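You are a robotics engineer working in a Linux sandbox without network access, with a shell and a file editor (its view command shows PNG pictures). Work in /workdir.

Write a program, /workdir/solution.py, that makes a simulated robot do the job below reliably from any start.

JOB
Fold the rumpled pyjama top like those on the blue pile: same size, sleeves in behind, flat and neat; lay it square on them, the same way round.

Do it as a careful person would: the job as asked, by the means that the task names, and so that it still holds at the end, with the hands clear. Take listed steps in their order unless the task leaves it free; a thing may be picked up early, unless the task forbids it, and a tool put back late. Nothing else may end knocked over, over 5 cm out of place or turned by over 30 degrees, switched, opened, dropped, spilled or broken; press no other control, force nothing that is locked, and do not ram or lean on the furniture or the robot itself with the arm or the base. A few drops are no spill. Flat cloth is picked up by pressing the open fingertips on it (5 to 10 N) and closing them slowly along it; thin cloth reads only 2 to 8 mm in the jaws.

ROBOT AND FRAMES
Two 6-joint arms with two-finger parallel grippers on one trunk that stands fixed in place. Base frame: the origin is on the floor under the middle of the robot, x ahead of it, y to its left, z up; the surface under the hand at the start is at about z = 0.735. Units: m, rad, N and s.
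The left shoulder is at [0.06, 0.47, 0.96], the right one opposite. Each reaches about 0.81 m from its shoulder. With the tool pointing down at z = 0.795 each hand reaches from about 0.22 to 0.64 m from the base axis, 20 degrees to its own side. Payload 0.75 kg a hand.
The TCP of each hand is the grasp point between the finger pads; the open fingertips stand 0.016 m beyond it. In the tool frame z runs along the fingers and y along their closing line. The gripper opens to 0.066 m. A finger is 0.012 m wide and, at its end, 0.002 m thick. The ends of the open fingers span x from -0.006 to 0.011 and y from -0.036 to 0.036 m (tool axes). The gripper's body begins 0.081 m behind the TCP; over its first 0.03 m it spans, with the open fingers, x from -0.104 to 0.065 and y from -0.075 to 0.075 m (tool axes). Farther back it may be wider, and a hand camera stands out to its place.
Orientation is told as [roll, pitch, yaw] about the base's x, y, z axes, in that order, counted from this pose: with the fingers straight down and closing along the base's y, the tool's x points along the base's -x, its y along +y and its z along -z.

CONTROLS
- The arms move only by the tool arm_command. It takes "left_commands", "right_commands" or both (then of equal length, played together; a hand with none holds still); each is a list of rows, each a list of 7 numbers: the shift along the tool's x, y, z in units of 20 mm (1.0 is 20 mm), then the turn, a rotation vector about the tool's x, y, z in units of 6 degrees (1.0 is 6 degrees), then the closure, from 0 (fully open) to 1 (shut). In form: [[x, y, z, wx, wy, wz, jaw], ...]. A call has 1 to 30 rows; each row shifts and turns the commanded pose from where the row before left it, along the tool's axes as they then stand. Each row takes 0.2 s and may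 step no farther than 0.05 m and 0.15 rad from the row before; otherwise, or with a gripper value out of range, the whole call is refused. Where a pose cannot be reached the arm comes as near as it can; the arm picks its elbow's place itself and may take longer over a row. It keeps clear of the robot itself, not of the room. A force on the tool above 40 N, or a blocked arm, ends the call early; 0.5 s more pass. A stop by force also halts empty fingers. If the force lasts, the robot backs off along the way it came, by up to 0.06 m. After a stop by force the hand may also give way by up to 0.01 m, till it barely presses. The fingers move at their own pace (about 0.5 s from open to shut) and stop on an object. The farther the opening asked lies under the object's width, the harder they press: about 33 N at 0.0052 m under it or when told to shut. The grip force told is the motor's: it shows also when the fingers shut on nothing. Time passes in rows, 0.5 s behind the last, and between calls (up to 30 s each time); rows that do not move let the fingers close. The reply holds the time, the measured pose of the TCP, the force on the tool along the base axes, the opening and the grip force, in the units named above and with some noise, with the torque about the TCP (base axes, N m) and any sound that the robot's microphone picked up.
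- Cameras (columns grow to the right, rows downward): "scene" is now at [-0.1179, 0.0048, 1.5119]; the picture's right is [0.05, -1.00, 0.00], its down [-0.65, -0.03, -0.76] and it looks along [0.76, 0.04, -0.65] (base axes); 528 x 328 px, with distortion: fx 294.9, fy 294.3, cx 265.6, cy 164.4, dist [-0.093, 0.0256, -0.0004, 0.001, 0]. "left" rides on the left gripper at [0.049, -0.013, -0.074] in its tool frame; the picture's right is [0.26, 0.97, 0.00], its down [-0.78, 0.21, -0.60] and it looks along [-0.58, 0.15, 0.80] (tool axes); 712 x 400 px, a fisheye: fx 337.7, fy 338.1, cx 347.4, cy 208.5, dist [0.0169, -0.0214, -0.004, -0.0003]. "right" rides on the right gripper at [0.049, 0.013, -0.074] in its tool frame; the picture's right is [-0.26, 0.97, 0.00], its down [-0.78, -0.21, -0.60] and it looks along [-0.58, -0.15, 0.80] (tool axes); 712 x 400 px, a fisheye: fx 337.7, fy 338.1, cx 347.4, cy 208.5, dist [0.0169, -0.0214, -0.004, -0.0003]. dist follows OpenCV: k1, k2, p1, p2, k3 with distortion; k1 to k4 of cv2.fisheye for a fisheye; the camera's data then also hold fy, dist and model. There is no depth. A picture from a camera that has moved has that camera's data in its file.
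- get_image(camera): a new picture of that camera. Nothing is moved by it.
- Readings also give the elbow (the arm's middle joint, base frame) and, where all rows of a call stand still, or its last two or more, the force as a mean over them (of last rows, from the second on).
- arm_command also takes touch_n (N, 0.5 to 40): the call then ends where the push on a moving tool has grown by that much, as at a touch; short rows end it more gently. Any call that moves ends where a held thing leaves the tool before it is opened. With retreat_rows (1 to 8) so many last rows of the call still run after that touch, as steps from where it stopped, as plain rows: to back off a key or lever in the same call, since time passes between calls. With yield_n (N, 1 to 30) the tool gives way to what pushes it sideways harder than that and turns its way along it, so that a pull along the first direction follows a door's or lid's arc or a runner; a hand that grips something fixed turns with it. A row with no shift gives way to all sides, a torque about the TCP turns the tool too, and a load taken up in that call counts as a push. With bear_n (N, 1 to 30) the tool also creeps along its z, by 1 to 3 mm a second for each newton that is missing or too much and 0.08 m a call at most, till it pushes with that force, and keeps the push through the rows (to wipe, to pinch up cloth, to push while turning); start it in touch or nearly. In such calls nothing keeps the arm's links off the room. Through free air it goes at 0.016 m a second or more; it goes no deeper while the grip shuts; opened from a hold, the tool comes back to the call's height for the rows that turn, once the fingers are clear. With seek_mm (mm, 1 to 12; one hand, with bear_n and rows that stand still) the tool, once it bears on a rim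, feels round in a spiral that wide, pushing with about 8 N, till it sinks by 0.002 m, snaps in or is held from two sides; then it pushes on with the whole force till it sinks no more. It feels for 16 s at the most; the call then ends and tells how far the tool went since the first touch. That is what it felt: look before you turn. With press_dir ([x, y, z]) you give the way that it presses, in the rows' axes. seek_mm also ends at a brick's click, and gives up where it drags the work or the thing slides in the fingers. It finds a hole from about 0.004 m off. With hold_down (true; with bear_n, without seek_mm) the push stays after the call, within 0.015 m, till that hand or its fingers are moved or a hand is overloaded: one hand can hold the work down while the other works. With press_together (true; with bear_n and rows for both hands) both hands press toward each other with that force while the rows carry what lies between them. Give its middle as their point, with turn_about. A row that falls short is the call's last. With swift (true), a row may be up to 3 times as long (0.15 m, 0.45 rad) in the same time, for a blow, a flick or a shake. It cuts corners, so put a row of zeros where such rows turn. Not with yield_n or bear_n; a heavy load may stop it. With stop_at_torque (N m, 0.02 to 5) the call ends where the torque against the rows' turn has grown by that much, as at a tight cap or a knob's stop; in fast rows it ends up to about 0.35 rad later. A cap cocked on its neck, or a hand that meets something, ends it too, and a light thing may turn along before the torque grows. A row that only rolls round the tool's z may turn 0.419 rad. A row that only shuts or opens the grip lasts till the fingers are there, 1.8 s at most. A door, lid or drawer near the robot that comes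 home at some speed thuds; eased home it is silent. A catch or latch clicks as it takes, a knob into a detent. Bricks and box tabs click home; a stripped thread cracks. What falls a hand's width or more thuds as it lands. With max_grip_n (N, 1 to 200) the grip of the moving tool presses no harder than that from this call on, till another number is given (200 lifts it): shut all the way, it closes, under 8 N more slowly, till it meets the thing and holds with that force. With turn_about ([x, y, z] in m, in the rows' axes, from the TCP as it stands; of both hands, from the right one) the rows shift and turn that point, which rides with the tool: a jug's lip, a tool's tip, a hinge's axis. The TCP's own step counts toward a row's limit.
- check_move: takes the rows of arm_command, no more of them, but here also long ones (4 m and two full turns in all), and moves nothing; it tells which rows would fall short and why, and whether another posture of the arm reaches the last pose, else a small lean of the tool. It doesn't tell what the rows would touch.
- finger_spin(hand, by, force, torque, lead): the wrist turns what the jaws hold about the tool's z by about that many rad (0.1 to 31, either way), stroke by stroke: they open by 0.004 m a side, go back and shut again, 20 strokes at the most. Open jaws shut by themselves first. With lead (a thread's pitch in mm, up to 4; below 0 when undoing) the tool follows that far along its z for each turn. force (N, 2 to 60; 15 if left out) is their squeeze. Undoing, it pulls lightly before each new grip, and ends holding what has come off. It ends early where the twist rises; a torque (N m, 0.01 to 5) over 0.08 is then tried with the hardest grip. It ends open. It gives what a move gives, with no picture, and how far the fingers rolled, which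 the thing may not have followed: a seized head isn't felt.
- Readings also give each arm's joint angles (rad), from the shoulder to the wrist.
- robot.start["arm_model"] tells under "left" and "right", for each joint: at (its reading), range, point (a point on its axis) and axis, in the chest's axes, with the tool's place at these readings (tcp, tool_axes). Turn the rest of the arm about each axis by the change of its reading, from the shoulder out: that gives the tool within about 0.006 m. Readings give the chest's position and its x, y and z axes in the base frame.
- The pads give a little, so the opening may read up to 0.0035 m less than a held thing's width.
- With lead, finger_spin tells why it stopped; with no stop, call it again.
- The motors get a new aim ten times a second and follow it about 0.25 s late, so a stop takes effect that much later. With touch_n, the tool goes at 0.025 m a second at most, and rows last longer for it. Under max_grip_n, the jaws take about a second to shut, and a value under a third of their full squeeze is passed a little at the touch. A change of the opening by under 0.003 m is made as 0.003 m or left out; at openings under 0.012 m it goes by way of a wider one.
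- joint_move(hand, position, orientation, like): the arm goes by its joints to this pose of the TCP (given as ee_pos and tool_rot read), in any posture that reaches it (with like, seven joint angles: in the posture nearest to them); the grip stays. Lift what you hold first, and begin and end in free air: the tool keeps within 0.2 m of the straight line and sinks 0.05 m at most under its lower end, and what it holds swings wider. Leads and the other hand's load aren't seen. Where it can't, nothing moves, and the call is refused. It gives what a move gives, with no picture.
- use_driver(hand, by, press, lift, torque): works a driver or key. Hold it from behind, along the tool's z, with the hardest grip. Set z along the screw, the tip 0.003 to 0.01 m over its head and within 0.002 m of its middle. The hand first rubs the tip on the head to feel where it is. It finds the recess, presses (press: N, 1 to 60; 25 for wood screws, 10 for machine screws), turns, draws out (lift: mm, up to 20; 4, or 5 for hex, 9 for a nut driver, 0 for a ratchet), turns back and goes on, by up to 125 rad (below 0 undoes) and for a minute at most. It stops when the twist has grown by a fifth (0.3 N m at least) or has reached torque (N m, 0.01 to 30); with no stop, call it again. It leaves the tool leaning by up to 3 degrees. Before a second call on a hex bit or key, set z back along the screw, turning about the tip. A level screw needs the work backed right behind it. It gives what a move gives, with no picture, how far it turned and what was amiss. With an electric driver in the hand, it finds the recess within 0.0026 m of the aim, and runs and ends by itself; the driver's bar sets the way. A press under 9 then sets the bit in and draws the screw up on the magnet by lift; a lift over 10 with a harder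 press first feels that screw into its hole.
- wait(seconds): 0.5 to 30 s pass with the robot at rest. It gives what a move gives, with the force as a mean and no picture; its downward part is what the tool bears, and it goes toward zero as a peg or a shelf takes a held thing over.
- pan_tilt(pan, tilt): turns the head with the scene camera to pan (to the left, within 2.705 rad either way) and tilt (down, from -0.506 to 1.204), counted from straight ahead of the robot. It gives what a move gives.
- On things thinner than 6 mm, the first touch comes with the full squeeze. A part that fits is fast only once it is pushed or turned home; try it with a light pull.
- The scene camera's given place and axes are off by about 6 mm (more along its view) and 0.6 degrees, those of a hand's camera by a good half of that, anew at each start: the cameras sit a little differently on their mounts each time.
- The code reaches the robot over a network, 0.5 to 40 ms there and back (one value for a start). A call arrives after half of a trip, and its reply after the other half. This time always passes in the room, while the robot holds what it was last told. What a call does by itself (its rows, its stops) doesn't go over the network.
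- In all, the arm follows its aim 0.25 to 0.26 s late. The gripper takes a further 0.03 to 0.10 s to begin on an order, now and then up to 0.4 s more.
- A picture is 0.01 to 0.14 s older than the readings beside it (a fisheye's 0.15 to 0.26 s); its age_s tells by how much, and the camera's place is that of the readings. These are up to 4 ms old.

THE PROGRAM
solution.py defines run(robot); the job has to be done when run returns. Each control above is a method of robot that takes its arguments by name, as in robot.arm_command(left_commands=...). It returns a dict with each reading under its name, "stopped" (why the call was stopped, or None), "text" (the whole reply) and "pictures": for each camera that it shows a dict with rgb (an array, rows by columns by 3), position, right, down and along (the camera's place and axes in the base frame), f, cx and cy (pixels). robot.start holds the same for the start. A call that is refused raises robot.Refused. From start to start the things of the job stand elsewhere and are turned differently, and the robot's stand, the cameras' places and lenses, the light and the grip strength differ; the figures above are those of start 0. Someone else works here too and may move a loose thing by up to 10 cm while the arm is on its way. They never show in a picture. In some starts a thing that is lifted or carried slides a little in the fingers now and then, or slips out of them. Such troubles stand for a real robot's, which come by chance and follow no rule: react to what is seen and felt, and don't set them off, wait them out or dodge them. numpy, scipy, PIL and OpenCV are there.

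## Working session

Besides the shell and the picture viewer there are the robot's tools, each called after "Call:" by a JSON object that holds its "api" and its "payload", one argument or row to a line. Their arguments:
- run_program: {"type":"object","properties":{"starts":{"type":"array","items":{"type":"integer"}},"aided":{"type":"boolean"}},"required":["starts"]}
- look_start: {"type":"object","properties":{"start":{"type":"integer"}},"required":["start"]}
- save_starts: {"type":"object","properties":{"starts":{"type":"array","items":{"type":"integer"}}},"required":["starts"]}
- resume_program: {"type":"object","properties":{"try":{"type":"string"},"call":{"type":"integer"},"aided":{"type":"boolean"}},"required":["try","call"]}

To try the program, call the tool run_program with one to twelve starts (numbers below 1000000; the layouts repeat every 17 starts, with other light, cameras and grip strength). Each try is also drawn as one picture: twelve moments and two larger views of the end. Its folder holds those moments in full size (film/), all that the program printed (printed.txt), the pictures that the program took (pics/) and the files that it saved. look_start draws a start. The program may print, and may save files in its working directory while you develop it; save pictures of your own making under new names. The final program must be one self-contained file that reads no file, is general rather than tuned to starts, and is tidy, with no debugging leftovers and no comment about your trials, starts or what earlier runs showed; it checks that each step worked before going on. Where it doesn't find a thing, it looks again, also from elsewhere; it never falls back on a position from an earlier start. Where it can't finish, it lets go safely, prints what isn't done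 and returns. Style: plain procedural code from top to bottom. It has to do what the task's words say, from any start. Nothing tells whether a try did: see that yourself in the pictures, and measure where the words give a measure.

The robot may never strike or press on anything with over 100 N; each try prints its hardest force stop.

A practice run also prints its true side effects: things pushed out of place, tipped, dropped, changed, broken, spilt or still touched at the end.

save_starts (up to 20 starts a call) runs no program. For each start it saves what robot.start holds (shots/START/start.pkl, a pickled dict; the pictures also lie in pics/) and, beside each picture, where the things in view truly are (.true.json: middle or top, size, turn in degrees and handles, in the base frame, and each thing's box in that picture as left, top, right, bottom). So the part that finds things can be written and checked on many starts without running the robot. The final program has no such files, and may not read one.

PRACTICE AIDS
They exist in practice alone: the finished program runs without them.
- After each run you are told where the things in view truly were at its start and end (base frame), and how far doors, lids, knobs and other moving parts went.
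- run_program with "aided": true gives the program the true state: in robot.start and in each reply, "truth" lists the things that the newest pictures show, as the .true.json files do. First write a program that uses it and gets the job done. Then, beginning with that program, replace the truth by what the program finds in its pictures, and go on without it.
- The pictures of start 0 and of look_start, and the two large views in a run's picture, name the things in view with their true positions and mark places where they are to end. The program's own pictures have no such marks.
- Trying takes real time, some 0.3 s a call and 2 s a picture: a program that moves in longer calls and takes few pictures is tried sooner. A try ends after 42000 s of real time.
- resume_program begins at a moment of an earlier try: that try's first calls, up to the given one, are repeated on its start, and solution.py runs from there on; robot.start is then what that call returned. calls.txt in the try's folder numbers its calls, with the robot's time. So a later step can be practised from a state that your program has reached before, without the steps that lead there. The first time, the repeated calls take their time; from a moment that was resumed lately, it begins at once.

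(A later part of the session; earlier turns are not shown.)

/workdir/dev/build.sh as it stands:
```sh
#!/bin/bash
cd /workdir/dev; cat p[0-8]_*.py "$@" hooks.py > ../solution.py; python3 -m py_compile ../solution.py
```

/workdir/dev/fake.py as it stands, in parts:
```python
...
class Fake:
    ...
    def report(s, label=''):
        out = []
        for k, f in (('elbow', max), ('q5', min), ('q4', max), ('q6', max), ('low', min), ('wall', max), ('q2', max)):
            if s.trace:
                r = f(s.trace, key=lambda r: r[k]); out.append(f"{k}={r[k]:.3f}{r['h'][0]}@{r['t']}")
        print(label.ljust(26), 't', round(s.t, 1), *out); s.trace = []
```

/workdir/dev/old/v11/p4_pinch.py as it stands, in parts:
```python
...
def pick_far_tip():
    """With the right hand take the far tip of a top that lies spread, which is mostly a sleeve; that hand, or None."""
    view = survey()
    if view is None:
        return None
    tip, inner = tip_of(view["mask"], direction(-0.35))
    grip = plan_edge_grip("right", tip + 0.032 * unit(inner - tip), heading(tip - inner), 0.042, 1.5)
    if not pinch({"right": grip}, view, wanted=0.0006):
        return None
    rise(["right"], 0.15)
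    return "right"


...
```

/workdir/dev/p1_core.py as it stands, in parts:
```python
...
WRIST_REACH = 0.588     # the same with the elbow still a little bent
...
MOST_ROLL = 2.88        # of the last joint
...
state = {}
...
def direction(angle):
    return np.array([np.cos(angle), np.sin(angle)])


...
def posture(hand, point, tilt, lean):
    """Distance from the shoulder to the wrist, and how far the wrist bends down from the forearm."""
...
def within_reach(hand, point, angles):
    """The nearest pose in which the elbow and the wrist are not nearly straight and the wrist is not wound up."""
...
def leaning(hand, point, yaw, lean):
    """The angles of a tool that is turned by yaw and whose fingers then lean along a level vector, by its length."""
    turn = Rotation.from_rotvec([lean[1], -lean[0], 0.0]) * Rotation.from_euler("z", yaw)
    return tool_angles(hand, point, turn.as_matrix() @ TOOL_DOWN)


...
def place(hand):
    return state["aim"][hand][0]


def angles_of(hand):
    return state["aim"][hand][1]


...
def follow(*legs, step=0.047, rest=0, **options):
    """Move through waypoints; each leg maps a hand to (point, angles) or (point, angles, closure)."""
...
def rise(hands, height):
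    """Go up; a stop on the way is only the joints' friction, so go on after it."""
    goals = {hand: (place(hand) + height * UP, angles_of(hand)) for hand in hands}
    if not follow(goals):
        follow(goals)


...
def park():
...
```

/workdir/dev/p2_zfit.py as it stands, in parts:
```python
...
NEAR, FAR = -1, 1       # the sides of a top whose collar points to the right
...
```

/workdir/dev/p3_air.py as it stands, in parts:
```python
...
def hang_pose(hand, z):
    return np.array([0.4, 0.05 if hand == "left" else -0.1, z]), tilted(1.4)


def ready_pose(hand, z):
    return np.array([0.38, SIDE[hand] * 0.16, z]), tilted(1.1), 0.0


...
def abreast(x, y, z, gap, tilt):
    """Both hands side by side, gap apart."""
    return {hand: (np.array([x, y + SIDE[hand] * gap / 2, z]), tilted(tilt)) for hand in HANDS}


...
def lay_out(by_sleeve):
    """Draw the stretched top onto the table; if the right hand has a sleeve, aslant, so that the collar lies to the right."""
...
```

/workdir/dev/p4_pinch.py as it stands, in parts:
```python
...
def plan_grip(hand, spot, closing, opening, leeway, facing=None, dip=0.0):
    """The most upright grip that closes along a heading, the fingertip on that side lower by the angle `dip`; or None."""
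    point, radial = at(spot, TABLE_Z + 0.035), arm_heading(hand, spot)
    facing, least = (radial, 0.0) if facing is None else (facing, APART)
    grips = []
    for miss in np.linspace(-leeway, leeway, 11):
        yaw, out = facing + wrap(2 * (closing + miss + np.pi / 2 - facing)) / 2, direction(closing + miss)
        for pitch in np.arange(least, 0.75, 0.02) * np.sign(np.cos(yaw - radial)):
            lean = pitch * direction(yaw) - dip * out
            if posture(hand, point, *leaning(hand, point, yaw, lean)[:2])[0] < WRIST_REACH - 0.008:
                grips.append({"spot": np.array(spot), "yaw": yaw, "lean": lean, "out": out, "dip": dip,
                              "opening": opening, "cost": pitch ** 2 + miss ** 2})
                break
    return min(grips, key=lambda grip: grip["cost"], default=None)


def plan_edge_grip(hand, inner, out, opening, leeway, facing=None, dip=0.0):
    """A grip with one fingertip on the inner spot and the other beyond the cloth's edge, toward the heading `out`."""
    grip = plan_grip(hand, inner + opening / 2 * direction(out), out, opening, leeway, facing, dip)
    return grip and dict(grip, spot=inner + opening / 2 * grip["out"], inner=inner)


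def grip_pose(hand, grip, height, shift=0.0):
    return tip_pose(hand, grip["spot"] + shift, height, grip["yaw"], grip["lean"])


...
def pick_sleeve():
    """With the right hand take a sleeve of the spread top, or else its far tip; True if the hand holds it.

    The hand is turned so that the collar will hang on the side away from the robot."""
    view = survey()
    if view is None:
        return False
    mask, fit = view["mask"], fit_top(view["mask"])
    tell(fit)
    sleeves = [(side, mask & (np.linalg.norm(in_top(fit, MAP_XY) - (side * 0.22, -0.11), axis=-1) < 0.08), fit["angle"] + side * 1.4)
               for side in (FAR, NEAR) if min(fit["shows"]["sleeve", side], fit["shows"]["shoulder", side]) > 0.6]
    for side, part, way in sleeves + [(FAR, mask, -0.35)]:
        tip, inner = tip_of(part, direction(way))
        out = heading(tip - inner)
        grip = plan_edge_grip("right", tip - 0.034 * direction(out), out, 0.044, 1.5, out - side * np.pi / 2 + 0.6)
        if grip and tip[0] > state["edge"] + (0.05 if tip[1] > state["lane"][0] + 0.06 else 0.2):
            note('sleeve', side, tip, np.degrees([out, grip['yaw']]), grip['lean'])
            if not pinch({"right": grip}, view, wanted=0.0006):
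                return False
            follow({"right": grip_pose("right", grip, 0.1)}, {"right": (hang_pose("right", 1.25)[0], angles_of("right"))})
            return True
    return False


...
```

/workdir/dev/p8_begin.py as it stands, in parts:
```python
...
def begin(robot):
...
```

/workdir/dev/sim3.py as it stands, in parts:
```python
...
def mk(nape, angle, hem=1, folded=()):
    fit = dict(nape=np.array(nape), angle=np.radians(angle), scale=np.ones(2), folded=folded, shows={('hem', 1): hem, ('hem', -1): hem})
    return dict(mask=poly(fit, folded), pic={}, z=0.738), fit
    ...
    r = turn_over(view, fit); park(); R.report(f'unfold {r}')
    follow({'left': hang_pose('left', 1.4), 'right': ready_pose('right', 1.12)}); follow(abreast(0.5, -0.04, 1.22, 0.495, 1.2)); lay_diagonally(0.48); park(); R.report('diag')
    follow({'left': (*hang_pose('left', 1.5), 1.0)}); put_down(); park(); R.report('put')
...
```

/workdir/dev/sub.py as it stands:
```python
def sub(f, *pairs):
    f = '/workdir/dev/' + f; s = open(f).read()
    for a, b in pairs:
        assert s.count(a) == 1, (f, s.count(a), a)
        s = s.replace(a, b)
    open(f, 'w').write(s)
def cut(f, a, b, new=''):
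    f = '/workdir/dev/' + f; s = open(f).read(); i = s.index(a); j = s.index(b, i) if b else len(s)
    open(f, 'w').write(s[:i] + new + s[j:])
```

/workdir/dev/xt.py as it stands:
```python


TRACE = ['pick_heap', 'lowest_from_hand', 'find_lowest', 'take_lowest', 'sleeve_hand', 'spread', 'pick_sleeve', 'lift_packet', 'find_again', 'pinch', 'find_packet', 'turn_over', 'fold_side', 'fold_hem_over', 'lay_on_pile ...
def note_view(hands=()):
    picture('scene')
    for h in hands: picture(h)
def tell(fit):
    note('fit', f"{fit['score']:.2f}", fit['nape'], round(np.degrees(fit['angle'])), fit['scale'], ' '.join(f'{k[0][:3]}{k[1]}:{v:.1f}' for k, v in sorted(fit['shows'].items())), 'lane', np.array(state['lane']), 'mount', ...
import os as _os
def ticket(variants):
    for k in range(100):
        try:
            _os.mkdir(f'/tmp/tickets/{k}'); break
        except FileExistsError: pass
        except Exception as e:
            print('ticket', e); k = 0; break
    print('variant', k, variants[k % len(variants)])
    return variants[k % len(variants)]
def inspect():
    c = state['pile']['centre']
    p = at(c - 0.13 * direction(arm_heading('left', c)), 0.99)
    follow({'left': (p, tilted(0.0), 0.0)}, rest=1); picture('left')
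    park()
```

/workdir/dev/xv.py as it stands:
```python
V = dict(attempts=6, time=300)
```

```bash
cd /workdir/dev; sed -i 's/lay_diagonally(0.48)/lay_out(True)/' sim3.py; sed -n '1,/^VERB/p' sim3.py > sim4.py; cat >> sim4.py <<'EOF'
def tell(f): pass
for edge, lane in ((0.25, (-0.27, 0.16)), (0.30, (-0.22, 0.3))):
    R = Fake(); begin(R); state.update(edge=edge, lane=lane); park(); R.trace = []
    for nape, ang in (((0.5, -0.27), -70), ((0.52, -0.23), -60), ((0.38, -0.25), -90), ((0.5, 0.05), 40), ((0.48,-0.2), -45), ((0.28, -0.05), 180)):
        view, fit = mk((nape[0] + edge - 0.25, nape[1] + edge - 0.25), ang)
        survey = lambda *a: view
        r = pick_sleeve(); R.report(f'pick {nape} {ang} {r}')
        follow({'right': hang_pose('right', 1.4), 'left': ready_pose('left', 1.12)}); R.report('  hang'); park(); R.trace = []
    for b in (True, False):
        follow(abreast(0.5, -0.04, 1.22, 0.46, 1.2)); R.trace = []; lay_out(b); R.report(f'lay {b}'); print(place('left'), place('right')); park()
EOF
python3 sim4.py v
```

```text
   grip right [ 0.684 -0.095] None closing 7
   grip right [ 0.246 -0.256] (-58, array([-0.064,  0.101]), -148) closing -148
   grip right [ 0.684 -0.095] None closing 7
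pick (0.5, -0.27) -70 False t 2.5
  hang                     t 5.8 elbow=0.539l@2.5 q5=0.295l@2.5 q4=0.047l@2.5 q6=0.041l@2.5 low=0.356l@2.5 wall=0.561l@2.5 q2=2.224r@2.5
   grip right [ 0.673 -0.026] None closing 18
   grip right [ 0.267 -0.26 ] (-48, array([-0.081,  0.089]), -138) closing -138
   grip right [ 0.673 -0.026] None closing 18
pick (0.52, -0.23) -60 False t 9.3
  hang                     t 12.8 elbow=0.542l@9.3 q5=0.295l@9.3 q4=0.055l@9.3 q6=0.045l@9.3 low=0.354l@9.3 wall=0.576l@9.3 q2=2.223r@9.3
   grip right [ 0.612 -0.149] (-120, array([0.178, 0.313]), -30) closing -12
    sleeve 1 [ 0.624 -0.152] [ -12.371 -119.56 ] [0.178 0.313]
pick (0.38, -0.25) -90 True t 28.1 elbow=0.483r@16.3 q5=0.849r@21.9 q4=0.255r@21.9 q6=2.564r@24.6 low=0.052r@20.6 wall=-0.074r@24.6 q2=2.089r@16.3
  hang                     t 32.8 elbow=0.544l@28.1 q5=0.295l@28.1 q4=0.210r@28.1 q6=2.414r@28.1 low=0.359l@28.1 wall=0.564l@28.1 q2=2.245l@28.1
   grip right [0.273 0.163] (44, array([0.386, 0.378]), 134) closing 117
   grip right [ 0.572 -0.193] (53, array([0.073, 0.095]), -37) closing -37
    sleeve -1 [ 0.582 -0.2  ] [-37.411  52.589] [0.073 0.095]
pick (0.5, 0.05) 40 True   t 46.9 elbow=0.483r@36.3 q5=0.972r@36.3 q4=0.048r@40.9 q6=0.464r@40.9 low=0.089r@40.9 wall=-0.021r@43.6 q2=2.130r@36.3
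  hang                     t 49.6 elbow=0.544l@46.9 q5=0.295l@46.9 q4=0.056l@46.9 q6=0.425r@46.9 low=0.357l@46.9 wall=0.572l@46.9 q2=2.244l@46.9
   grip right [0.574 0.036] None closing 32
   grip right [ 0.244 -0.294] (-32, array([ 0.101, -0.064]), -122) closing -122
   grip right [ 0.515 -0.166] (-130, array([0.077, 0.092]), -40) closing -40
    sleeve 1 [ 0.524 -0.174] [ -39.76 -129.76] [0.077 0.092]
pick (0.48, -0.2) -45 True t 65.1 elbow=0.489r@53.1 q5=0.867r@58.9 q4=0.031r@58.9 q6=2.851r@61.6 low=0.082r@57.6 wall=-0.046r@61.6 q2=2.101r@53.1
  hang                     t 70.0 elbow=0.544l@65.1 q5=0.295l@65.1 q4=0.056l@65.1 q6=2.714r@65.1 low=0.359l@65.1 wall=0.565l@65.1 q2=2.245l@65.1
   grip right [ 0.381 -0.284] (-193, array([ 0.117, -0.026]), -103) closing -103
   grip right [0.381 0.184] None closing 102
   grip right [ 0.692 -0.198] (-135, array([0.453, 0.453]), -45) closing -45
    sleeve 1 [ 0.7   -0.206] [ -45. -135.] [0.453 0.453]
pick (0.28, -0.05) 180 True t 86.1 elbow=0.477r@73.5 q5=0.562r@78.4 q4=0.504r@78.4 q6=2.706r@82.4 low=0.012r@78.4 wall=-0.075r@82.4 q2=2.091r@73.5
  hang                     t 91.2 elbow=0.544l@86.1 q5=0.295l@86.1 q4=0.265r@86.1 q6=2.585r@86.1 low=0.359l@86.1 wall=0.566l@86.1 q2=2.245l@86.1
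lay True                   t 103.9 elbow=0.479r@97.4 q5=0.243r@97.4 q4=0.051r@97.4 q6=0.045r@97.4 low=0.127r@97.4 wall=0.305l@97.4 q2=1.682r@97.4
[0.493 0.14  0.87 ] [ 0.25 -0.26  0.87]
lay False                  t 116.0 elbow=0.465r@109.5 q5=0.227r@109.5 q4=0.086r@109.5 q6=0.068r@109.5 low=0.115r@109.5 wall=0.310l@109.5 q2=1.530r@109.5
[0.342 0.123 0.87 ] [ 0.27 -0.25  0.87]
   grip right [ 0.734 -0.045] None closing 7
   grip right [ 0.296 -0.206] (-58, array([-0.064,  0.101]), -148) closing -148
   grip right [ 0.734 -0.045] None closing 7
pick (0.5, -0.27) -70 False t 2.5
  hang                     t 5.8 elbow=0.539l@2.5 q5=0.295l@2.5 q4=0.047l@2.5 q6=0.041l@2.5 low=0.356l@2.5 wall=0.561l@2.5 q2=2.224r@2.5
   grip right [0.723 0.024] None closing 18
   grip right [ 0.317 -0.21 ] (-48, array([-0.081,  0.089]), -138) closing -138
   grip right [0.723 0.024] None closing 18
pick (0.52, -0.23) -60 False t 9.3
  hang                     t 12.8 elbow=0.542l@9.3 q5=0.295l@9.3 q4=0.055l@9.3 q6=0.045l@9.3 low=0.354l@9.3 wall=0.576l@9.3 q2=2.223r@9.3
   grip right [ 0.662 -0.099] (-137, array([0.524, 0.493]), -47) closing -12
    sleeve 1 [ 0.674 -0.102] [ -12.371 -136.748] [0.524 0.493]
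pick (0.38, -0.25) -90 True t 28.7 elbow=0.487r@16.3 q5=0.361r@21.4 q4=0.485r@22.7 q6=2.877r@25.4 low=-0.000r@21.4 wall=-0.065r@25.4 q2=2.114r@16.3
  hang                     t 33.8 elbow=0.544l@28.7 q5=0.295l@28.7 q4=0.165r@28.7 q6=2.750r@28.7 low=0.359l@28.7 wall=0.566l@28.7 q2=2.245l@28.7
   grip right [0.323 0.213] None closing 117
   grip right [ 0.622 -0.143] (53, array([0.243, 0.318]), -37) closing -37
    sleeve -1 [ 0.632 -0.15 ] [-37.411  52.589] [0.243 0.318]
pick (0.5, 0.05) 40 True   t 48.5 elbow=0.483r@37.3 q5=0.792r@37.3 q4=0.218r@42.5 q6=0.568r@42.5 low=0.068r@42.5 wall=-0.022r@45.2 q2=2.143r@37.3
  hang                     t 51.2 elbow=0.544l@48.5 q5=0.295l@48.5 q4=0.172r@48.5 q6=0.432r@48.5 low=0.357l@48.5 wall=0.572l@48.5 q2=2.244l@48.5
   grip right [0.624 0.086] None closing 32
   grip right [ 0.294 -0.244] (-32, array([ 0.101, -0.064]), -122) closing -122
   grip right [ 0.565 -0.116] (-130, array([0.128, 0.154]), -40) closing -40
    sleeve 1 [ 0.574 -0.124] [ -39.76 -129.76] [0.128 0.154]
pick (0.48, -0.2) -45 True t 66.5 elbow=0.489r@54.7 q5=0.904r@54.7 q4=0.053r@59.2 q6=2.865r@63.2 low=0.072r@59.2 wall=-0.034r@63.2 q2=2.099r@54.7
  hang                     t 71.6 elbow=0.544l@66.5 q5=0.295l@66.5 q4=0.056l@66.5 q6=2.734r@66.5 low=0.359l@66.5 wall=0.566l@66.5 q2=2.245l@66.5
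   grip right [ 0.431 -0.232] (-193, array([ 0.117, -0.027]), -103) closing -103
   grip right [0.431 0.232] None closing 102
   grip right [ 0.742 -0.148] None closing -45
pick (0.28, -0.05) 180 False t 75.1
  hang                     t 78.6 elbow=0.544l@75.1 q5=0.295l@75.1 q4=0.056l@75.1 q6=0.046l@75.1 low=0.355r@75.1 wall=0.575l@75.1 q2=2.254r@75.1
lay True                   t 91.5 elbow=0.476r@84.8 q5=0.243r@84.8 q4=0.053r@84.8 q6=0.047r@84.8 low=0.128r@84.8 wall=0.310l@84.8 q2=1.626r@84.8
[0.499 0.193 0.87 ] [ 0.26 -0.21  0.87]
lay False                  t 103.4 elbow=0.462r@97.1 q5=0.227r@97.1 q4=0.076r@97.1 q6=0.057r@97.1 low=0.116r@97.1 wall=0.319l@97.1 q2=1.504r@97.1
[0.358 0.203 0.87 ] [ 0.28 -0.2   0.87]
```

```bash
cd /workdir/dev; cat > /tmp/e.py <<'EOF'
from sub import *
sub('p4_pinch.py',
("        for pitch in np.arange(least, 0.75, 0.02) * np.sign(np.cos(yaw - radial)):",
 "        for pitch in np.arange(least, 0.75, 0.02) if np.cos(yaw - radial) > 0 else -np.arange(least, 0.55, 0.02):"),
("sleeves + [(FAR, mask, -0.35)]:", "sleeves + [(FAR, mask, -0.35), (FAR, mask, -1.0)]:"))
EOF
PYTHONPATH=. python3 /tmp/e.py; python3 sim4.py | grep pick | cut -c1-150; python3 sim3.py | cut -c1-150; echo "V = dict(attempts=8, time=330)" > xv.py; ./build.sh xt.py xv.py
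```

```text
== 0.25 -0.25
side True                  t 21.6 elbow=0.530r@17.5 q5=0.525l@10.4 q4=0.872r@10.4 q6=0.974l@7.7 low=0.046r@10.4 wall=0.587l@17.5 q2=2.194l@17.5
hem True                   t 42.9 elbow=0.546r@21.6 q5=0.359r@36.2 q4=0.518r@29.9 q6=1.851r@38.1 low=0.047r@27.2 wall=0.588l@39.2 q2=2.201r@21.6
slide                      t 56.5 elbow=0.508r@42.9 q5=0.967r@47.0 q4=0.029r@42.9 q6=0.725r@42.9 low=0.102r@47.0 wall=0.588l@53.8 q2=2.203l@53.8
fetch                      t 68.5 elbow=0.509l@65.4 q5=1.034l@59.6 q4=0.012l@59.6 q6=0.051l@59.6 low=0.144l@59.6 wall=0.588l@65.4 q2=2.204r@65.4
return                     t 80.3 elbow=0.503l@68.5 q5=1.052l@68.5 q4=0.029l@68.5 q6=0.058l@68.5 low=0.143l@71.8 wall=0.588l@77.6 q2=2.204r@77.6
lay True                   t 106.1 elbow=0.526l@80.3 q5=0.278r@85.5 q4=0.803r@85.5 q6=2.863r@85.5 low=0.043l@85.5 wall=0.591l@102.4 q2=2.219l@102.4
turn True                  t 126.9 elbow=0.534l@123.4 q5=0.424r@117.3 q4=0.929l@117.3 q6=1.023r@106.1 low=0.089l@117.3 wall=0.588l@123.4 q2=2.198l@123
unfold True                t 147.7 elbow=0.531l@144.2 q5=0.429r@138.1 q4=0.895l@138.1 q6=1.003r@126.9 low=0.092l@138.1 wall=0.587l@144.2 q2=2.180l@144
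diag                       t 162.5 elbow=0.535r@147.7 q5=0.228r@152.7 q4=0.079r@152.7 q6=0.062r@152.7 low=0.113l@152.7 wall=0.588l@159.6 q2=2.203l@159
put                        t 177.2 elbow=0.531l@162.5 q5=0.276r@166.6 q4=0.068r@166.6 q6=0.049r@166.6 low=0.129r@166.6 wall=0.588l@174.3 q2=2.216l@162
off                        t 194.8 elbow=0.517r@185.4 q5=0.276r@185.4 q4=0.068r@185.4 q6=0.049r@185.4 low=0.126l@185.4 wall=0.588l@191.9 q2=2.203l@191
== 0.3 -0.24
side True                  t 22.0 elbow=0.520r@17.7 q5=0.522r@10.4 q4=0.786r@10.4 q6=1.042l@7.7 low=0.038r@10.4 wall=0.587l@17.7 q2=2.194r@17.7
hem True                   t 43.9 elbow=0.537r@22.0 q5=0.352r@30.5 q4=0.391r@30.5 q6=1.987r@39.1 low=0.033r@27.8 wall=0.587l@40.2 q2=2.199r@22.0
slide                      t 57.5 elbow=0.503r@43.9 q5=1.021r@43.9 q4=0.029r@43.9 q6=0.728r@43.9 low=0.099r@48.0 wall=0.588l@54.8 q2=2.203l@54.8
fetch                      t 69.3 elbow=0.503l@66.2 q5=1.077l@57.5 q4=0.011l@60.6 q6=0.086l@60.6 low=0.144l@60.6 wall=0.588l@66.2 q2=2.203r@66.2
return                     t 80.9 elbow=0.497l@69.3 q5=1.093l@69.3 q4=0.012l@69.3 q6=0.088l@69.3 low=0.156l@72.6 wall=0.588l@78.2 q2=2.203r@78.2
lay True                   t 106.7 elbow=0.519l@80.9 q5=0.266r@86.1 q4=0.752r@86.1 q6=2.927r@86.1 low=0.026l@86.1 wall=0.591l@102.8 q2=2.219l@102.8
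turn True                  t 127.7 elbow=0.527l@124.2 q5=0.432r@117.9 q4=1.328l@117.9 q6=1.053r@106.7 low=0.089l@117.9 wall=0.588l@124.2 q2=2.198l@124
unfold True                t 148.5 elbow=0.524l@145.0 q5=0.437r@138.7 q4=1.273l@138.7 q6=1.035r@127.7 low=0.092r@138.7 wall=0.587l@145.0 q2=2.177l@145
diag                       t 163.1 elbow=0.535r@148.5 q5=0.227r@153.5 q4=0.078r@153.5 q6=0.061r@153.5 low=0.113l@153.5 wall=0.588l@160.2 q2=2.203l@160
put                        t 178.0 elbow=0.531l@163.1 q5=0.269l@167.2 q4=0.052r@167.2 q6=0.036l@167.2 low=0.128r@167.2 wall=0.588l@175.1 q2=2.216l@163
off                        t 195.6 elbow=0.506r@186.2 q5=0.358r@186.2 q4=0.033r@186.2 q6=0.025r@186.2 low=0.134l@186.2 wall=0.588l@192.7 q2=2.203l@192
Traceback (most recent call last):
  File "/workdir/dev/sim4.py", line 30, in <module>
    r = pick_sleeve(); R.report(f'pick {nape} {ang} {r}')
  File "/workdir/dev/p4_pinch.py", line 138, in pick_sleeve
    follow({"right": grip_pose("right", grip, 0.1)}, {"right": (hang_pose("right", 1.25)[0], angles_of("right"))})
    ~~~~~~^^^^^^^^^^^^^^^^^^^^^^^^^^^^^^^^^^^^^^^^^^^^^^^^^^^^^^^^^^^^^^^^^^^^^^^^^^^^^^^^^^^^^^^^^^^^^^^^^^^^^^^^
  File "/workdir/dev/p1_core.py", line 214, in follow
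    return play({hand: path + path[-1:] * rest for hand, path in paths.items()}, **options)
  File "/workdir/dev/p1_core.py", line 179, in play
    reply = state["reading"] = state["robot"].arm_command(**commands, **options)
                               ~~~~~~~~~~~~~~~~~~~~~~~~~~^^^^^^^^^^^^^^^^^^^^^^^
  File "<string>", line 24, in arm_command
AssertionError
```

```bash
cd /workdir/dev; python3 sim4.py v 2>&1 | head -8
```

```text
   grip right [ 0.684 -0.095] None closing 7
   grip right [ 0.246 -0.256] (-58, array([-0.064,  0.101]), -148) closing -148
   grip right [ 0.684 -0.095] None closing 7
   grip right [ 0.547 -0.253] (-154, array([0.107, 0.053]), -64) closing -64
    sleeve 1 [ 0.552 -0.264] [ -63.608 -153.608] [0.107 0.053]
Traceback (most recent call last):
  File "/workdir/dev/sim4.py", line 30, in <module>
    r = pick_sleeve(); R.report(f'pick {nape} {ang} {r}')
```

```bash
cd /workdir/dev; cat > /tmp/e.py <<'EOF'
from sub import *
sub('p4_pinch.py',
("            if posture(hand, point, *leaning(hand, point, yaw, lean)[:2])[0] < WRIST_REACH - 0.008:",
 "            angles = leaning(hand, point, yaw, lean)\n            if posture(hand, point, *angles[:2])[0] < WRIST_REACH - 0.008 and abs(angles[2]) < MOST_ROLL:"))
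EOF
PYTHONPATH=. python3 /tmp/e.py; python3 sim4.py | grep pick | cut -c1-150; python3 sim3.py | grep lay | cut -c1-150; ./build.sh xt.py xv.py
```

```text
lay True                   t 106.1 elbow=0.526l@80.3 q5=0.278r@85.5 q4=0.803r@85.5 q6=2.863r@85.5 low=0.043l@85.5 wall=0.591l@102.4 q2=2.219l@102.4
lay True                   t 106.7 elbow=0.519l@80.9 q5=0.266r@86.1 q4=0.752r@86.1 q6=2.927r@86.1 low=0.026l@86.1 wall=0.591l@102.8 q2=2.219l@102.8Traceback (most recent call last):
  File "/workdir/dev/sim4.py", line 30, in <module>
    r = pick_sleeve(); R.report(f'pick {nape} {ang} {r}')
  File "/workdir/dev/p4_pinch.py", line 139, in pick_sleeve
    follow({"right": grip_pose("right", grip, 0.1)}, {"right": (hang_pose("right", 1.25)[0], angles_of("right"))})
    ~~~~~~^^^^^^^^^^^^^^^^^^^^^^^^^^^^^^^^^^^^^^^^^^^^^^^^^^^^^^^^^^^^^^^^^^^^^^^^^^^^^^^^^^^^^^^^^^^^^^^^^^^^^^^^
  File "/workdir/dev/p1_core.py", line 214, in follow
    return play({hand: path + path[-1:] * rest for hand, path in paths.items()}, **options)
  File "/workdir/dev/p1_core.py", line 179, in play
    reply = state["reading"] = state["robot"].arm_command(**commands, **options)
                               ~~~~~~~~~~~~~~~~~~~~~~~~~~^^^^^^^^^^^^^^^^^^^^^^^
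  File "<string>", line 24, in arm_command
AssertionError
```

```bash
cd /workdir/dev; python3 sim4.py v 2>&1 | grep -v "^ *File\|^    [a-z~]* *[=(^~]" | head -20 | cut -c1-170; cat > /tmp/t.py <<'EOF'
exec(open('/workdir/dev/tst.py').read())
spot=np.array([0.547,-0.253])
g=plan_edge_grip('right', np.array([0.552,-0.264])-0.034*direction(np.radians(-63.6)), np.radians(-63.6), 0.044,1.5,np.radians(-63.6-90)+0.6)
print(g)
for h in (0.13,0.045,0.0,0.1): print(grip_pose('right',g,h))
a=grip_pose('right',g,0)[1]
for z in (0.9,1.0,1.1,1.25): print(within_reach('right',np.array([0.4,-0.1,z]),a))
EOF
python3 /tmp/t.py
```

```text
   grip right [ 0.684 -0.095] None closing 7
   grip right [ 0.246 -0.256] (-58, array([-0.064,  0.101]), -148) closing -148
   grip right [ 0.684 -0.095] None closing 7
   grip right [ 0.547 -0.253] (-136, array([0.087, 0.083]), -46) closing -64
    sleeve 1 [ 0.552 -0.264] [ -63.608 -136.419] [0.087 0.083]
Traceback (most recent call last):
AssertionError
{'spot': array([ 0.552, -0.249]), 'yaw': np.float64(-2.3808257310632905), 'lean': array([0.087, 0.083]), 'out': array([ 0.689, -0.724]), 'dip': 0.0, 'opening': 0.044, 'cost': np.float64(0.1043999999999999), 'inner': array([ 0.537, -0.234])}
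(array([ 0.549, -0.253,  0.881]), array([ 0.113,  0.04 , -2.804]))
(array([ 0.549, -0.253,  0.796]), array([ 0.113,  0.04 , -2.804]))
(array([ 0.549, -0.253,  0.751]), array([ 0.113,  0.04 , -2.804]))
(array([ 0.549, -0.253,  0.851]), array([ 0.113,  0.04 , -2.804]))
(array([ 0.4, -0.1,  0.9]), array([ 0.113,  0.04 , -2.804]))
(array([ 0.4, -0.1,  1. ]), array([ 0.113,  0.04 , -2.804]))
(array([ 0.4, -0.1,  1.1]), array([ 0.113,  0.04 , -2.804]))
(array([ 0.4 , -0.1 ,  1.25]), array([ 0.658,  0.04 , -2.804]))
```

```bash
cd /workdir/dev; cat > /tmp/e.py <<'EOF'
from sub import *
sub('p4_pinch.py',
('''follow({"right": grip_pose("right", grip, 0.1)}, {"right": (hang_pose("right", 1.25)[0], angles_of("right"))})''', '''rise(["right"], 0.15)'''))
EOF
PYTHONPATH=. python3 /tmp/e.py; python3 sim4.py | cut -c1-150; ./build.sh xt.py xv.py
```

```text
pick (0.5, -0.27) -70 True t 12.3 elbow=0.480r@2.5 q5=0.882r@7.0 q4=0.062r@8.1 q6=2.771r@10.8 low=0.085r@7.0 wall=-0.159r@10.8 q2=2.074r@2.5
  hang                     t 17.8 elbow=0.539l@12.3 q5=0.295l@12.3 q4=0.051r@12.3 q6=2.660r@12.3 low=0.265r@12.3 wall=0.567l@12.3 q2=2.221l@12.3
pick (0.52, -0.23) -60 True t 31.1 elbow=0.482r@21.3 q5=0.972r@25.6 q4=0.052r@26.9 q6=2.677r@29.6 low=0.082r@26.9 wall=-0.114r@29.6 q2=2.042r@21.3
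  hang                     t 36.4 elbow=0.542l@31.1 q5=0.295l@31.1 q4=0.055l@31.1 q6=2.565r@31.1 low=0.263r@31.1 wall=0.568l@31.1 q2=2.220l@31.1
pick (0.38, -0.25) -90 True t 49.7 elbow=0.482r@39.9 q5=0.849r@44.2 q4=0.255r@44.2 q6=2.487r@48.2 low=0.052r@44.2 wall=-0.096r@39.9 q2=2.093r@39.9
  hang                     t 55.0 elbow=0.544l@49.7 q5=0.295l@49.7 q4=0.207r@49.7 q6=2.372r@49.7 low=0.232r@49.7 wall=0.568l@49.7 q2=2.245l@49.7
pick (0.5, 0.05) 40 True   t 67.3 elbow=0.483r@58.5 q5=0.972r@58.5 q4=0.048r@63.1 q6=0.464r@63.1 low=0.089r@63.1 wall=-0.062r@65.8 q2=2.130r@58.5
  hang                     t 70.6 elbow=0.544l@67.3 q5=0.295l@67.3 q4=0.056l@67.3 q6=0.433r@67.3 low=0.276r@67.3 wall=0.572l@67.3 q2=2.244l@67.3
pick (0.48, -0.2) -45 True t 84.1 elbow=0.489r@74.1 q5=0.867r@79.9 q4=0.031r@79.9 q6=2.834r@82.6 low=0.082r@78.6 wall=-0.077r@82.6 q2=2.101r@74.1
  hang                     t 89.6 elbow=0.544l@84.1 q5=0.295l@84.1 q4=0.056l@84.1 q6=2.722r@84.1 low=0.261r@84.1 wall=0.568l@84.1 q2=2.245l@84.1
pick (0.28, -0.05) 180 False t 93.1
  hang                     t 96.6 elbow=0.544l@93.1 q5=0.295l@93.1 q4=0.056l@93.1 q6=0.046l@93.1 low=0.356l@93.1 wall=0.575l@93.1 q2=2.252r@93.1
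lay True                   t 109.3 elbow=0.479r@102.8 q5=0.243r@102.8 q4=0.050r@102.8 q6=0.045r@102.8 low=0.127r@102.8 wall=0.305l@102.8 q2=1.683r@102
[0.493 0.14  0.87 ] [ 0.25 -0.26  0.87]
lay False                  t 121.4 elbow=0.465r@114.9 q5=0.227r@114.9 q4=0.086r@114.9 q6=0.068r@114.9 low=0.115r@114.9 wall=0.310l@114.9 q2=1.530r@114
[0.342 0.123 0.87 ] [ 0.27 -0.25  0.87]
pick (0.5, -0.27) -70 True t 12.3 elbow=0.481r@2.5 q5=0.968r@2.5 q4=0.057r@2.5 q6=2.827r@10.8 low=0.084r@7.0 wall=-0.109r@10.8 q2=2.053r@2.5
  hang                     t 17.8 elbow=0.539l@12.3 q5=0.295l@12.3 q4=0.047l@12.3 q6=2.712r@12.3 low=0.264r@12.3 wall=0.567l@12.3 q2=2.221l@12.3
pick (0.52, -0.23) -60 True t 31.5 elbow=0.483r@21.3 q5=0.853r@21.3 q4=0.173r@21.3 q6=2.656r@30.0 low=0.049r@27.3 wall=-0.082r@21.3 q2=2.064r@21.3
  hang                     t 36.8 elbow=0.542l@31.5 q5=0.295l@31.5 q4=0.138r@31.5 q6=2.538r@31.5 low=0.230r@31.5 wall=0.568l@31.5 q2=2.220l@31.5
pick (0.38, -0.25) -90 False t 40.3
  hang                     t 43.8 elbow=0.544r@40.3 q5=0.295l@40.3 q4=0.056l@40.3 q6=0.046l@40.3 low=0.352r@40.3 wall=0.575l@40.3 q2=2.271r@40.3
pick (0.5, 0.05) 40 True   t 56.7 elbow=0.483r@47.3 q5=0.814r@47.3 q4=0.219r@52.5 q6=0.568r@52.5 low=0.068r@52.5 wall=-0.041r@55.2 q2=2.140r@47.3
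  hang                     t 60.0 elbow=0.544l@56.7 q5=0.295l@56.7 q4=0.175r@56.7 q6=0.479r@56.7 low=0.262r@56.7 wall=0.558l@56.7 q2=2.244l@56.7
pick (0.48, -0.2) -45 True t 73.1 elbow=0.487r@63.5 q5=0.892r@63.5 q4=0.156r@63.5 q6=2.515r@71.6 low=0.063r@67.6 wall=-0.044r@63.5 q2=2.098r@63.5
  hang                     t 78.2 elbow=0.544l@73.1 q5=0.295l@73.1 q4=0.117r@73.1 q6=2.400r@73.1 low=0.242r@73.1 wall=0.567l@73.1 q2=2.245l@73.1
pick (0.28, -0.05) 180 False t 81.7
  hang                     t 85.2 elbow=0.544l@81.7 q5=0.295l@81.7 q4=0.056l@81.7 q6=0.046l@81.7 low=0.355r@81.7 wall=0.575l@81.7 q2=2.268r@81.7
lay True                   t 98.1 elbow=0.476r@91.4 q5=0.243r@91.4 q4=0.053r@91.4 q6=0.047r@91.4 low=0.128r@91.4 wall=0.310l@91.4 q2=1.626r@91.4
[0.499 0.193 0.87 ] [ 0.26 -0.21  0.87]
lay False                  t 110.0 elbow=0.462r@103.7 q5=0.227r@103.7 q4=0.076r@103.7 q6=0.057r@103.7 low=0.116r@103.7 wall=0.319l@103.7 q2=1.504r@103
[0.358 0.203 0.87 ] [ 0.28 -0.2   0.87]
```

Call:
{"api": "run_program", "payload": {
  "starts": [18,21,22,19,24,25],
  "aided": true
}}

```text
start 18: the program ran to its end; ended at 224 s after 138 calls; force stops 0; side effects: none; picture: runs/038_start18/film.png
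truly, at the start (base frame, m): rumpled pyjama top middle [0.464, 0.088, 0.757], its own corners (two of the hem, then the upper outer ends) [[0.418, 0.057, 0.738], [0.467, 0.095, 0.737], [0.507, 0.032, 0.736], [0.402, 0.195, 0.737]], the middle of its top edge [0.504, 0.13, 0.737], 22% lying open; slatted drainer middle [0.32, -0.355, 0.744], turned 0.0 degrees; folded pyjama top middle [0.54, 0.405, 0.766], turned -94.0 degrees; pink soap middle [0.32, -0.47, 0.747], turned 0.0 degrees
truly, at the end (base frame, m): rumpled pyjama top middle [0.525, 0.411, 0.79], its own corners (two of the hem, then the upper outer ends) [[0.625, 0.427, 0.782], [0.626, 0.394, 0.789], [0.543, 0.432, 0.781], [0.531, 0.342, 0.796]], the middle of its top edge [0.617, 0.413, 0.785], 25% lying open; pink soap middle [0.32, -0.47, 0.747], turned 0.0 degrees; soap dish middle [0.32, -0.595, 0.75], turned 0.0 degrees; slatted drainer middle [0.32, -0.355, 0.744], turned 0.0 degrees; soap lid middle [0.32, -0.72, 0.759], turned 0.0 degrees; folded pyjama top middle [0.541, 0.408, 0.766], turned -101.0 degrees; folded pyjama top middle [0.55, 0.407, 0.745], turned -103.0 degrees

start 21: the program ran to its end; ended at 411 s after 262 calls; force stops 0; side effects: none; picture: runs/038_start21/film.png
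truly, at the start (base frame, m): rumpled pyjama top middle [0.501, 0.026, 0.757], its own corners (two of the hem, then the upper outer ends) [[0.445, 0.025, 0.738], [0.507, 0.03, 0.737], [0.506, -0.044, 0.736], [0.506, 0.149, 0.737]], the middle of its top edge [0.557, 0.04, 0.737], 22% lying open; slatted drainer middle [0.37, -0.305, 0.744], turned 0.0 degrees; folded pyjama top middle [0.461, 0.38, 0.766], turned -104.0 degrees; folded pyjama top middle [0.471, 0.38, 0.745], turned -107.0 degrees; pink soap middle [0.37, -0.42, 0.747], turned 0.0 degrees
truly, at the end (base frame, m): rumpled pyjama top middle [0.431, -0.036, 0.742], its own corners (two of the hem, then the upper outer ends) [[0.551, 0.172, 0.737], [0.319, 0.193, 0.741], [0.462, -0.123, 0.743], [0.566, -0.097, 0.736]], the middle of its top edge [0.384, -0.233, 0.738], 75% lying open; soap dish middle [0.37, -0.545, 0.75], turned 0.0 degrees; pink soap middle [0.37, -0.42, 0.747], turned 0.0 degrees; soap lid middle [0.37, -0.67, 0.759], turned 0.0 degrees; slatted drainer middle [0.379, -0.31, 0.744], turned -11.0 degrees; folded pyjama top middle [0.461, 0.38, 0.766], turned -104.0 degrees; folded pyjama top middle [0.471, 0.38, 0.745], turned -107.0 degrees
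Not done: the top does not lie neatly folded on the pile.

start 22: the program ran to its end; ended at 345 s after 225 calls; force stops 0; side effects: none; picture: runs/038_start22/film.png
truly, at the start (base frame, m): rumpled pyjama top middle [0.477, 0.055, 0.757], its own corners (two of the hem, then the upper outer ends) [[0.44, 0.014, 0.738], [0.478, 0.062, 0.737], [0.531, 0.012, 0.736], [0.39, 0.143, 0.737]], the middle of its top edge [0.505, 0.106, 0.737], 22% lying open; folded pyjama top middle [0.475, 0.272, 0.766], turned -67.0 degrees; folded pyjama top middle [0.482, 0.28, 0.745], turned -70.0 degrees; slatted drainer middle [0.32, -0.355, 0.744], turned 0.0 degrees
truly, at the end (base frame, m): rumpled pyjama top middle [0.44, -0.078, 0.747], its own corners (two of the hem, then the upper outer ends) [[0.471, -0.138, 0.737], [0.296, -0.26, 0.737], [0.604, -0.216, 0.742], [0.347, 0.14, 0.742]], the middle of its top edge [0.541, 0.022, 0.738], 60% lying open; pink soap middle [0.32, -0.47, 0.747], turned 0.0 degrees; soap dish middle [0.32, -0.595, 0.75], turned 0.0 degrees; slatted drainer middle [0.32, -0.355, 0.744], turned 0.0 degrees; soap lid middle [0.32, -0.72, 0.759], turned 0.0 degrees; folded pyjama top middle [0.474, 0.276, 0.766], turned -68.0 degrees; folded pyjama top middle [0.482, 0.28, 0.745], turned -70.0 degrees
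Not done: the top does not lie neatly folded on the pile.

start 19: the program ran to its end; ended at 334 s after 210 calls; force stops 0; side effects: none; picture: runs/038_start19/film.png
truly, at the start (base frame, m): rumpled pyjama top middle [0.485, 0.059, 0.757], its own corners (two of the hem, then the upper outer ends) [[0.438, 0.03, 0.738], [0.488, 0.066, 0.737], [0.525, 0.002, 0.736], [0.427, 0.168, 0.737]], the middle of its top edge [0.526, 0.1, 0.737], 22% lying open; slatted drainer middle [0.32, -0.355, 0.744], turned 0.0 degrees; folded pyjama top middle [0.451, 0.435, 0.766], turned -120.0 degrees; folded pyjama top middle [0.459, 0.438, 0.745], turned -123.0 degrees; pink soap middle [0.32, -0.47, 0.747], turned 0.0 degrees
truly, at the end (base frame, m): rumpled pyjama top middle [0.385, -0.117, 0.744], its own corners (two of the hem, then the upper outer ends) [[0.32, 0.048, 0.759], [0.306, -0.197, 0.751], [0.563, -0.178, 0.738], [0.436, -0.125, 0.747]], the middle of its top edge [0.382, -0.252, 0.737], 42% lying open; pink soap middle [0.32, -0.47, 0.747], turned 0.0 degrees; soap dish middle [0.32, -0.595, 0.75], turned 0.0 degrees; slatted drainer middle [0.32, -0.355, 0.744], turned 0.0 degrees; folded pyjama top middle [0.451, 0.435, 0.766], turned -120.0 degrees; soap lid middle [0.32, -0.72, 0.759], turned 0.0 degrees; folded pyjama top middle [0.459, 0.438, 0.745], turned -123.0 degrees
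Not done: the top does not lie neatly folded on the pile.

start 24: the program ran to its end; ended at 368 s after 266 calls; force stops 0; side effects: none; picture: runs/038_start24/film.png
truly, at the start (base frame, m): rumpled pyjama top middle [0.516, 0.121, 0.757], its own corners (two of the hem, then the upper outer ends) [[0.462, 0.107, 0.738], [0.521, 0.126, 0.737], [0.537, 0.054, 0.736], [0.494, 0.242, 0.737]], the middle of its top edge [0.567, 0.147, 0.737], 22% lying open; folded pyjama top middle [0.552, 0.409, 0.766], turned -83.0 degrees; folded pyjama top middle [0.564, 0.418, 0.745], turned -86.0 degrees; slatted drainer middle [0.37, -0.305, 0.744], turned 0.0 degrees
truly, at the end (base frame, m): rumpled pyjama top middle [0.37, -0.106, 0.738], its own corners (two of the hem, then the upper outer ends) [[0.291, 0.071, 0.674], [0.349, -0.191, 0.762], [0.571, -0.184, 0.741], [0.417, -0.073, 0.747]], the middle of its top edge [0.406, -0.243, 0.744], 36% lying open; soap dish middle [0.37, -0.545, 0.75], turned 0.0 degrees; pink soap middle [0.37, -0.42, 0.747], turned 0.0 degrees; soap lid middle [0.37, -0.67, 0.759], turned 0.0 degrees; slatted drainer middle [0.37, -0.305, 0.744], turned 0.0 degrees; folded pyjama top middle [0.552, 0.409, 0.766], turned -83.0 degrees; folded pyjama top middle [0.564, 0.418, 0.745], turned -86.0 degrees
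Not done: the top does not lie neatly folded on the pile.

start 25: the program ran to its end; ended at 356 s after 211 calls; force stops 2, the hardest at 54 N; side effects: none; picture: runs/038_start25/film.png
truly, at the start (base frame, m): rumpled pyjama top middle [0.477, 0.047, 0.757], its own corners (two of the hem, then the upper outer ends) [[0.439, 0.007, 0.738], [0.479, 0.054, 0.737], [0.531, 0.002, 0.736], [0.394, 0.137, 0.736]], the middle of its top edge [0.507, 0.097, 0.737], 22% lying open; slatted drainer middle [0.32, -0.355, 0.744], turned 0.0 degrees; folded pyjama top middle [0.456, 0.407, 0.766], turned -90.0 degrees; folded pyjama top middle [0.466, 0.41, 0.745], turned -92.0 degrees; pink soap middle [0.32, -0.47, 0.747], turned 0.0 degrees
truly, at the end (base frame, m): rumpled pyjama top middle [0.382, -0.058, 0.743], its own corners (two of the hem, then the upper outer ends) [[0.462, -0.145, 0.74], [0.244, -0.289, 0.749], [0.495, -0.165, 0.736], [0.339, 0.163, 0.737]], the middle of its top edge [0.486, 0.07, 0.737], 56% lying open; pink soap middle [0.32, -0.47, 0.747], turned 0.0 degrees; soap dish middle [0.32, -0.595, 0.75], turned 0.0 degrees; slatted drainer middle [0.32, -0.355, 0.744], turned 0.0 degrees; folded pyjama top middle [0.462, 0.422, 0.766], turned -94.0 degrees; soap lid middle [0.32, -0.72, 0.759], turned 0.0 degrees; folded pyjama top middle [0.472, 0.421, 0.745], turned -96.0 degrees
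Not done: the top does not lie neatly folded on the pile.
```

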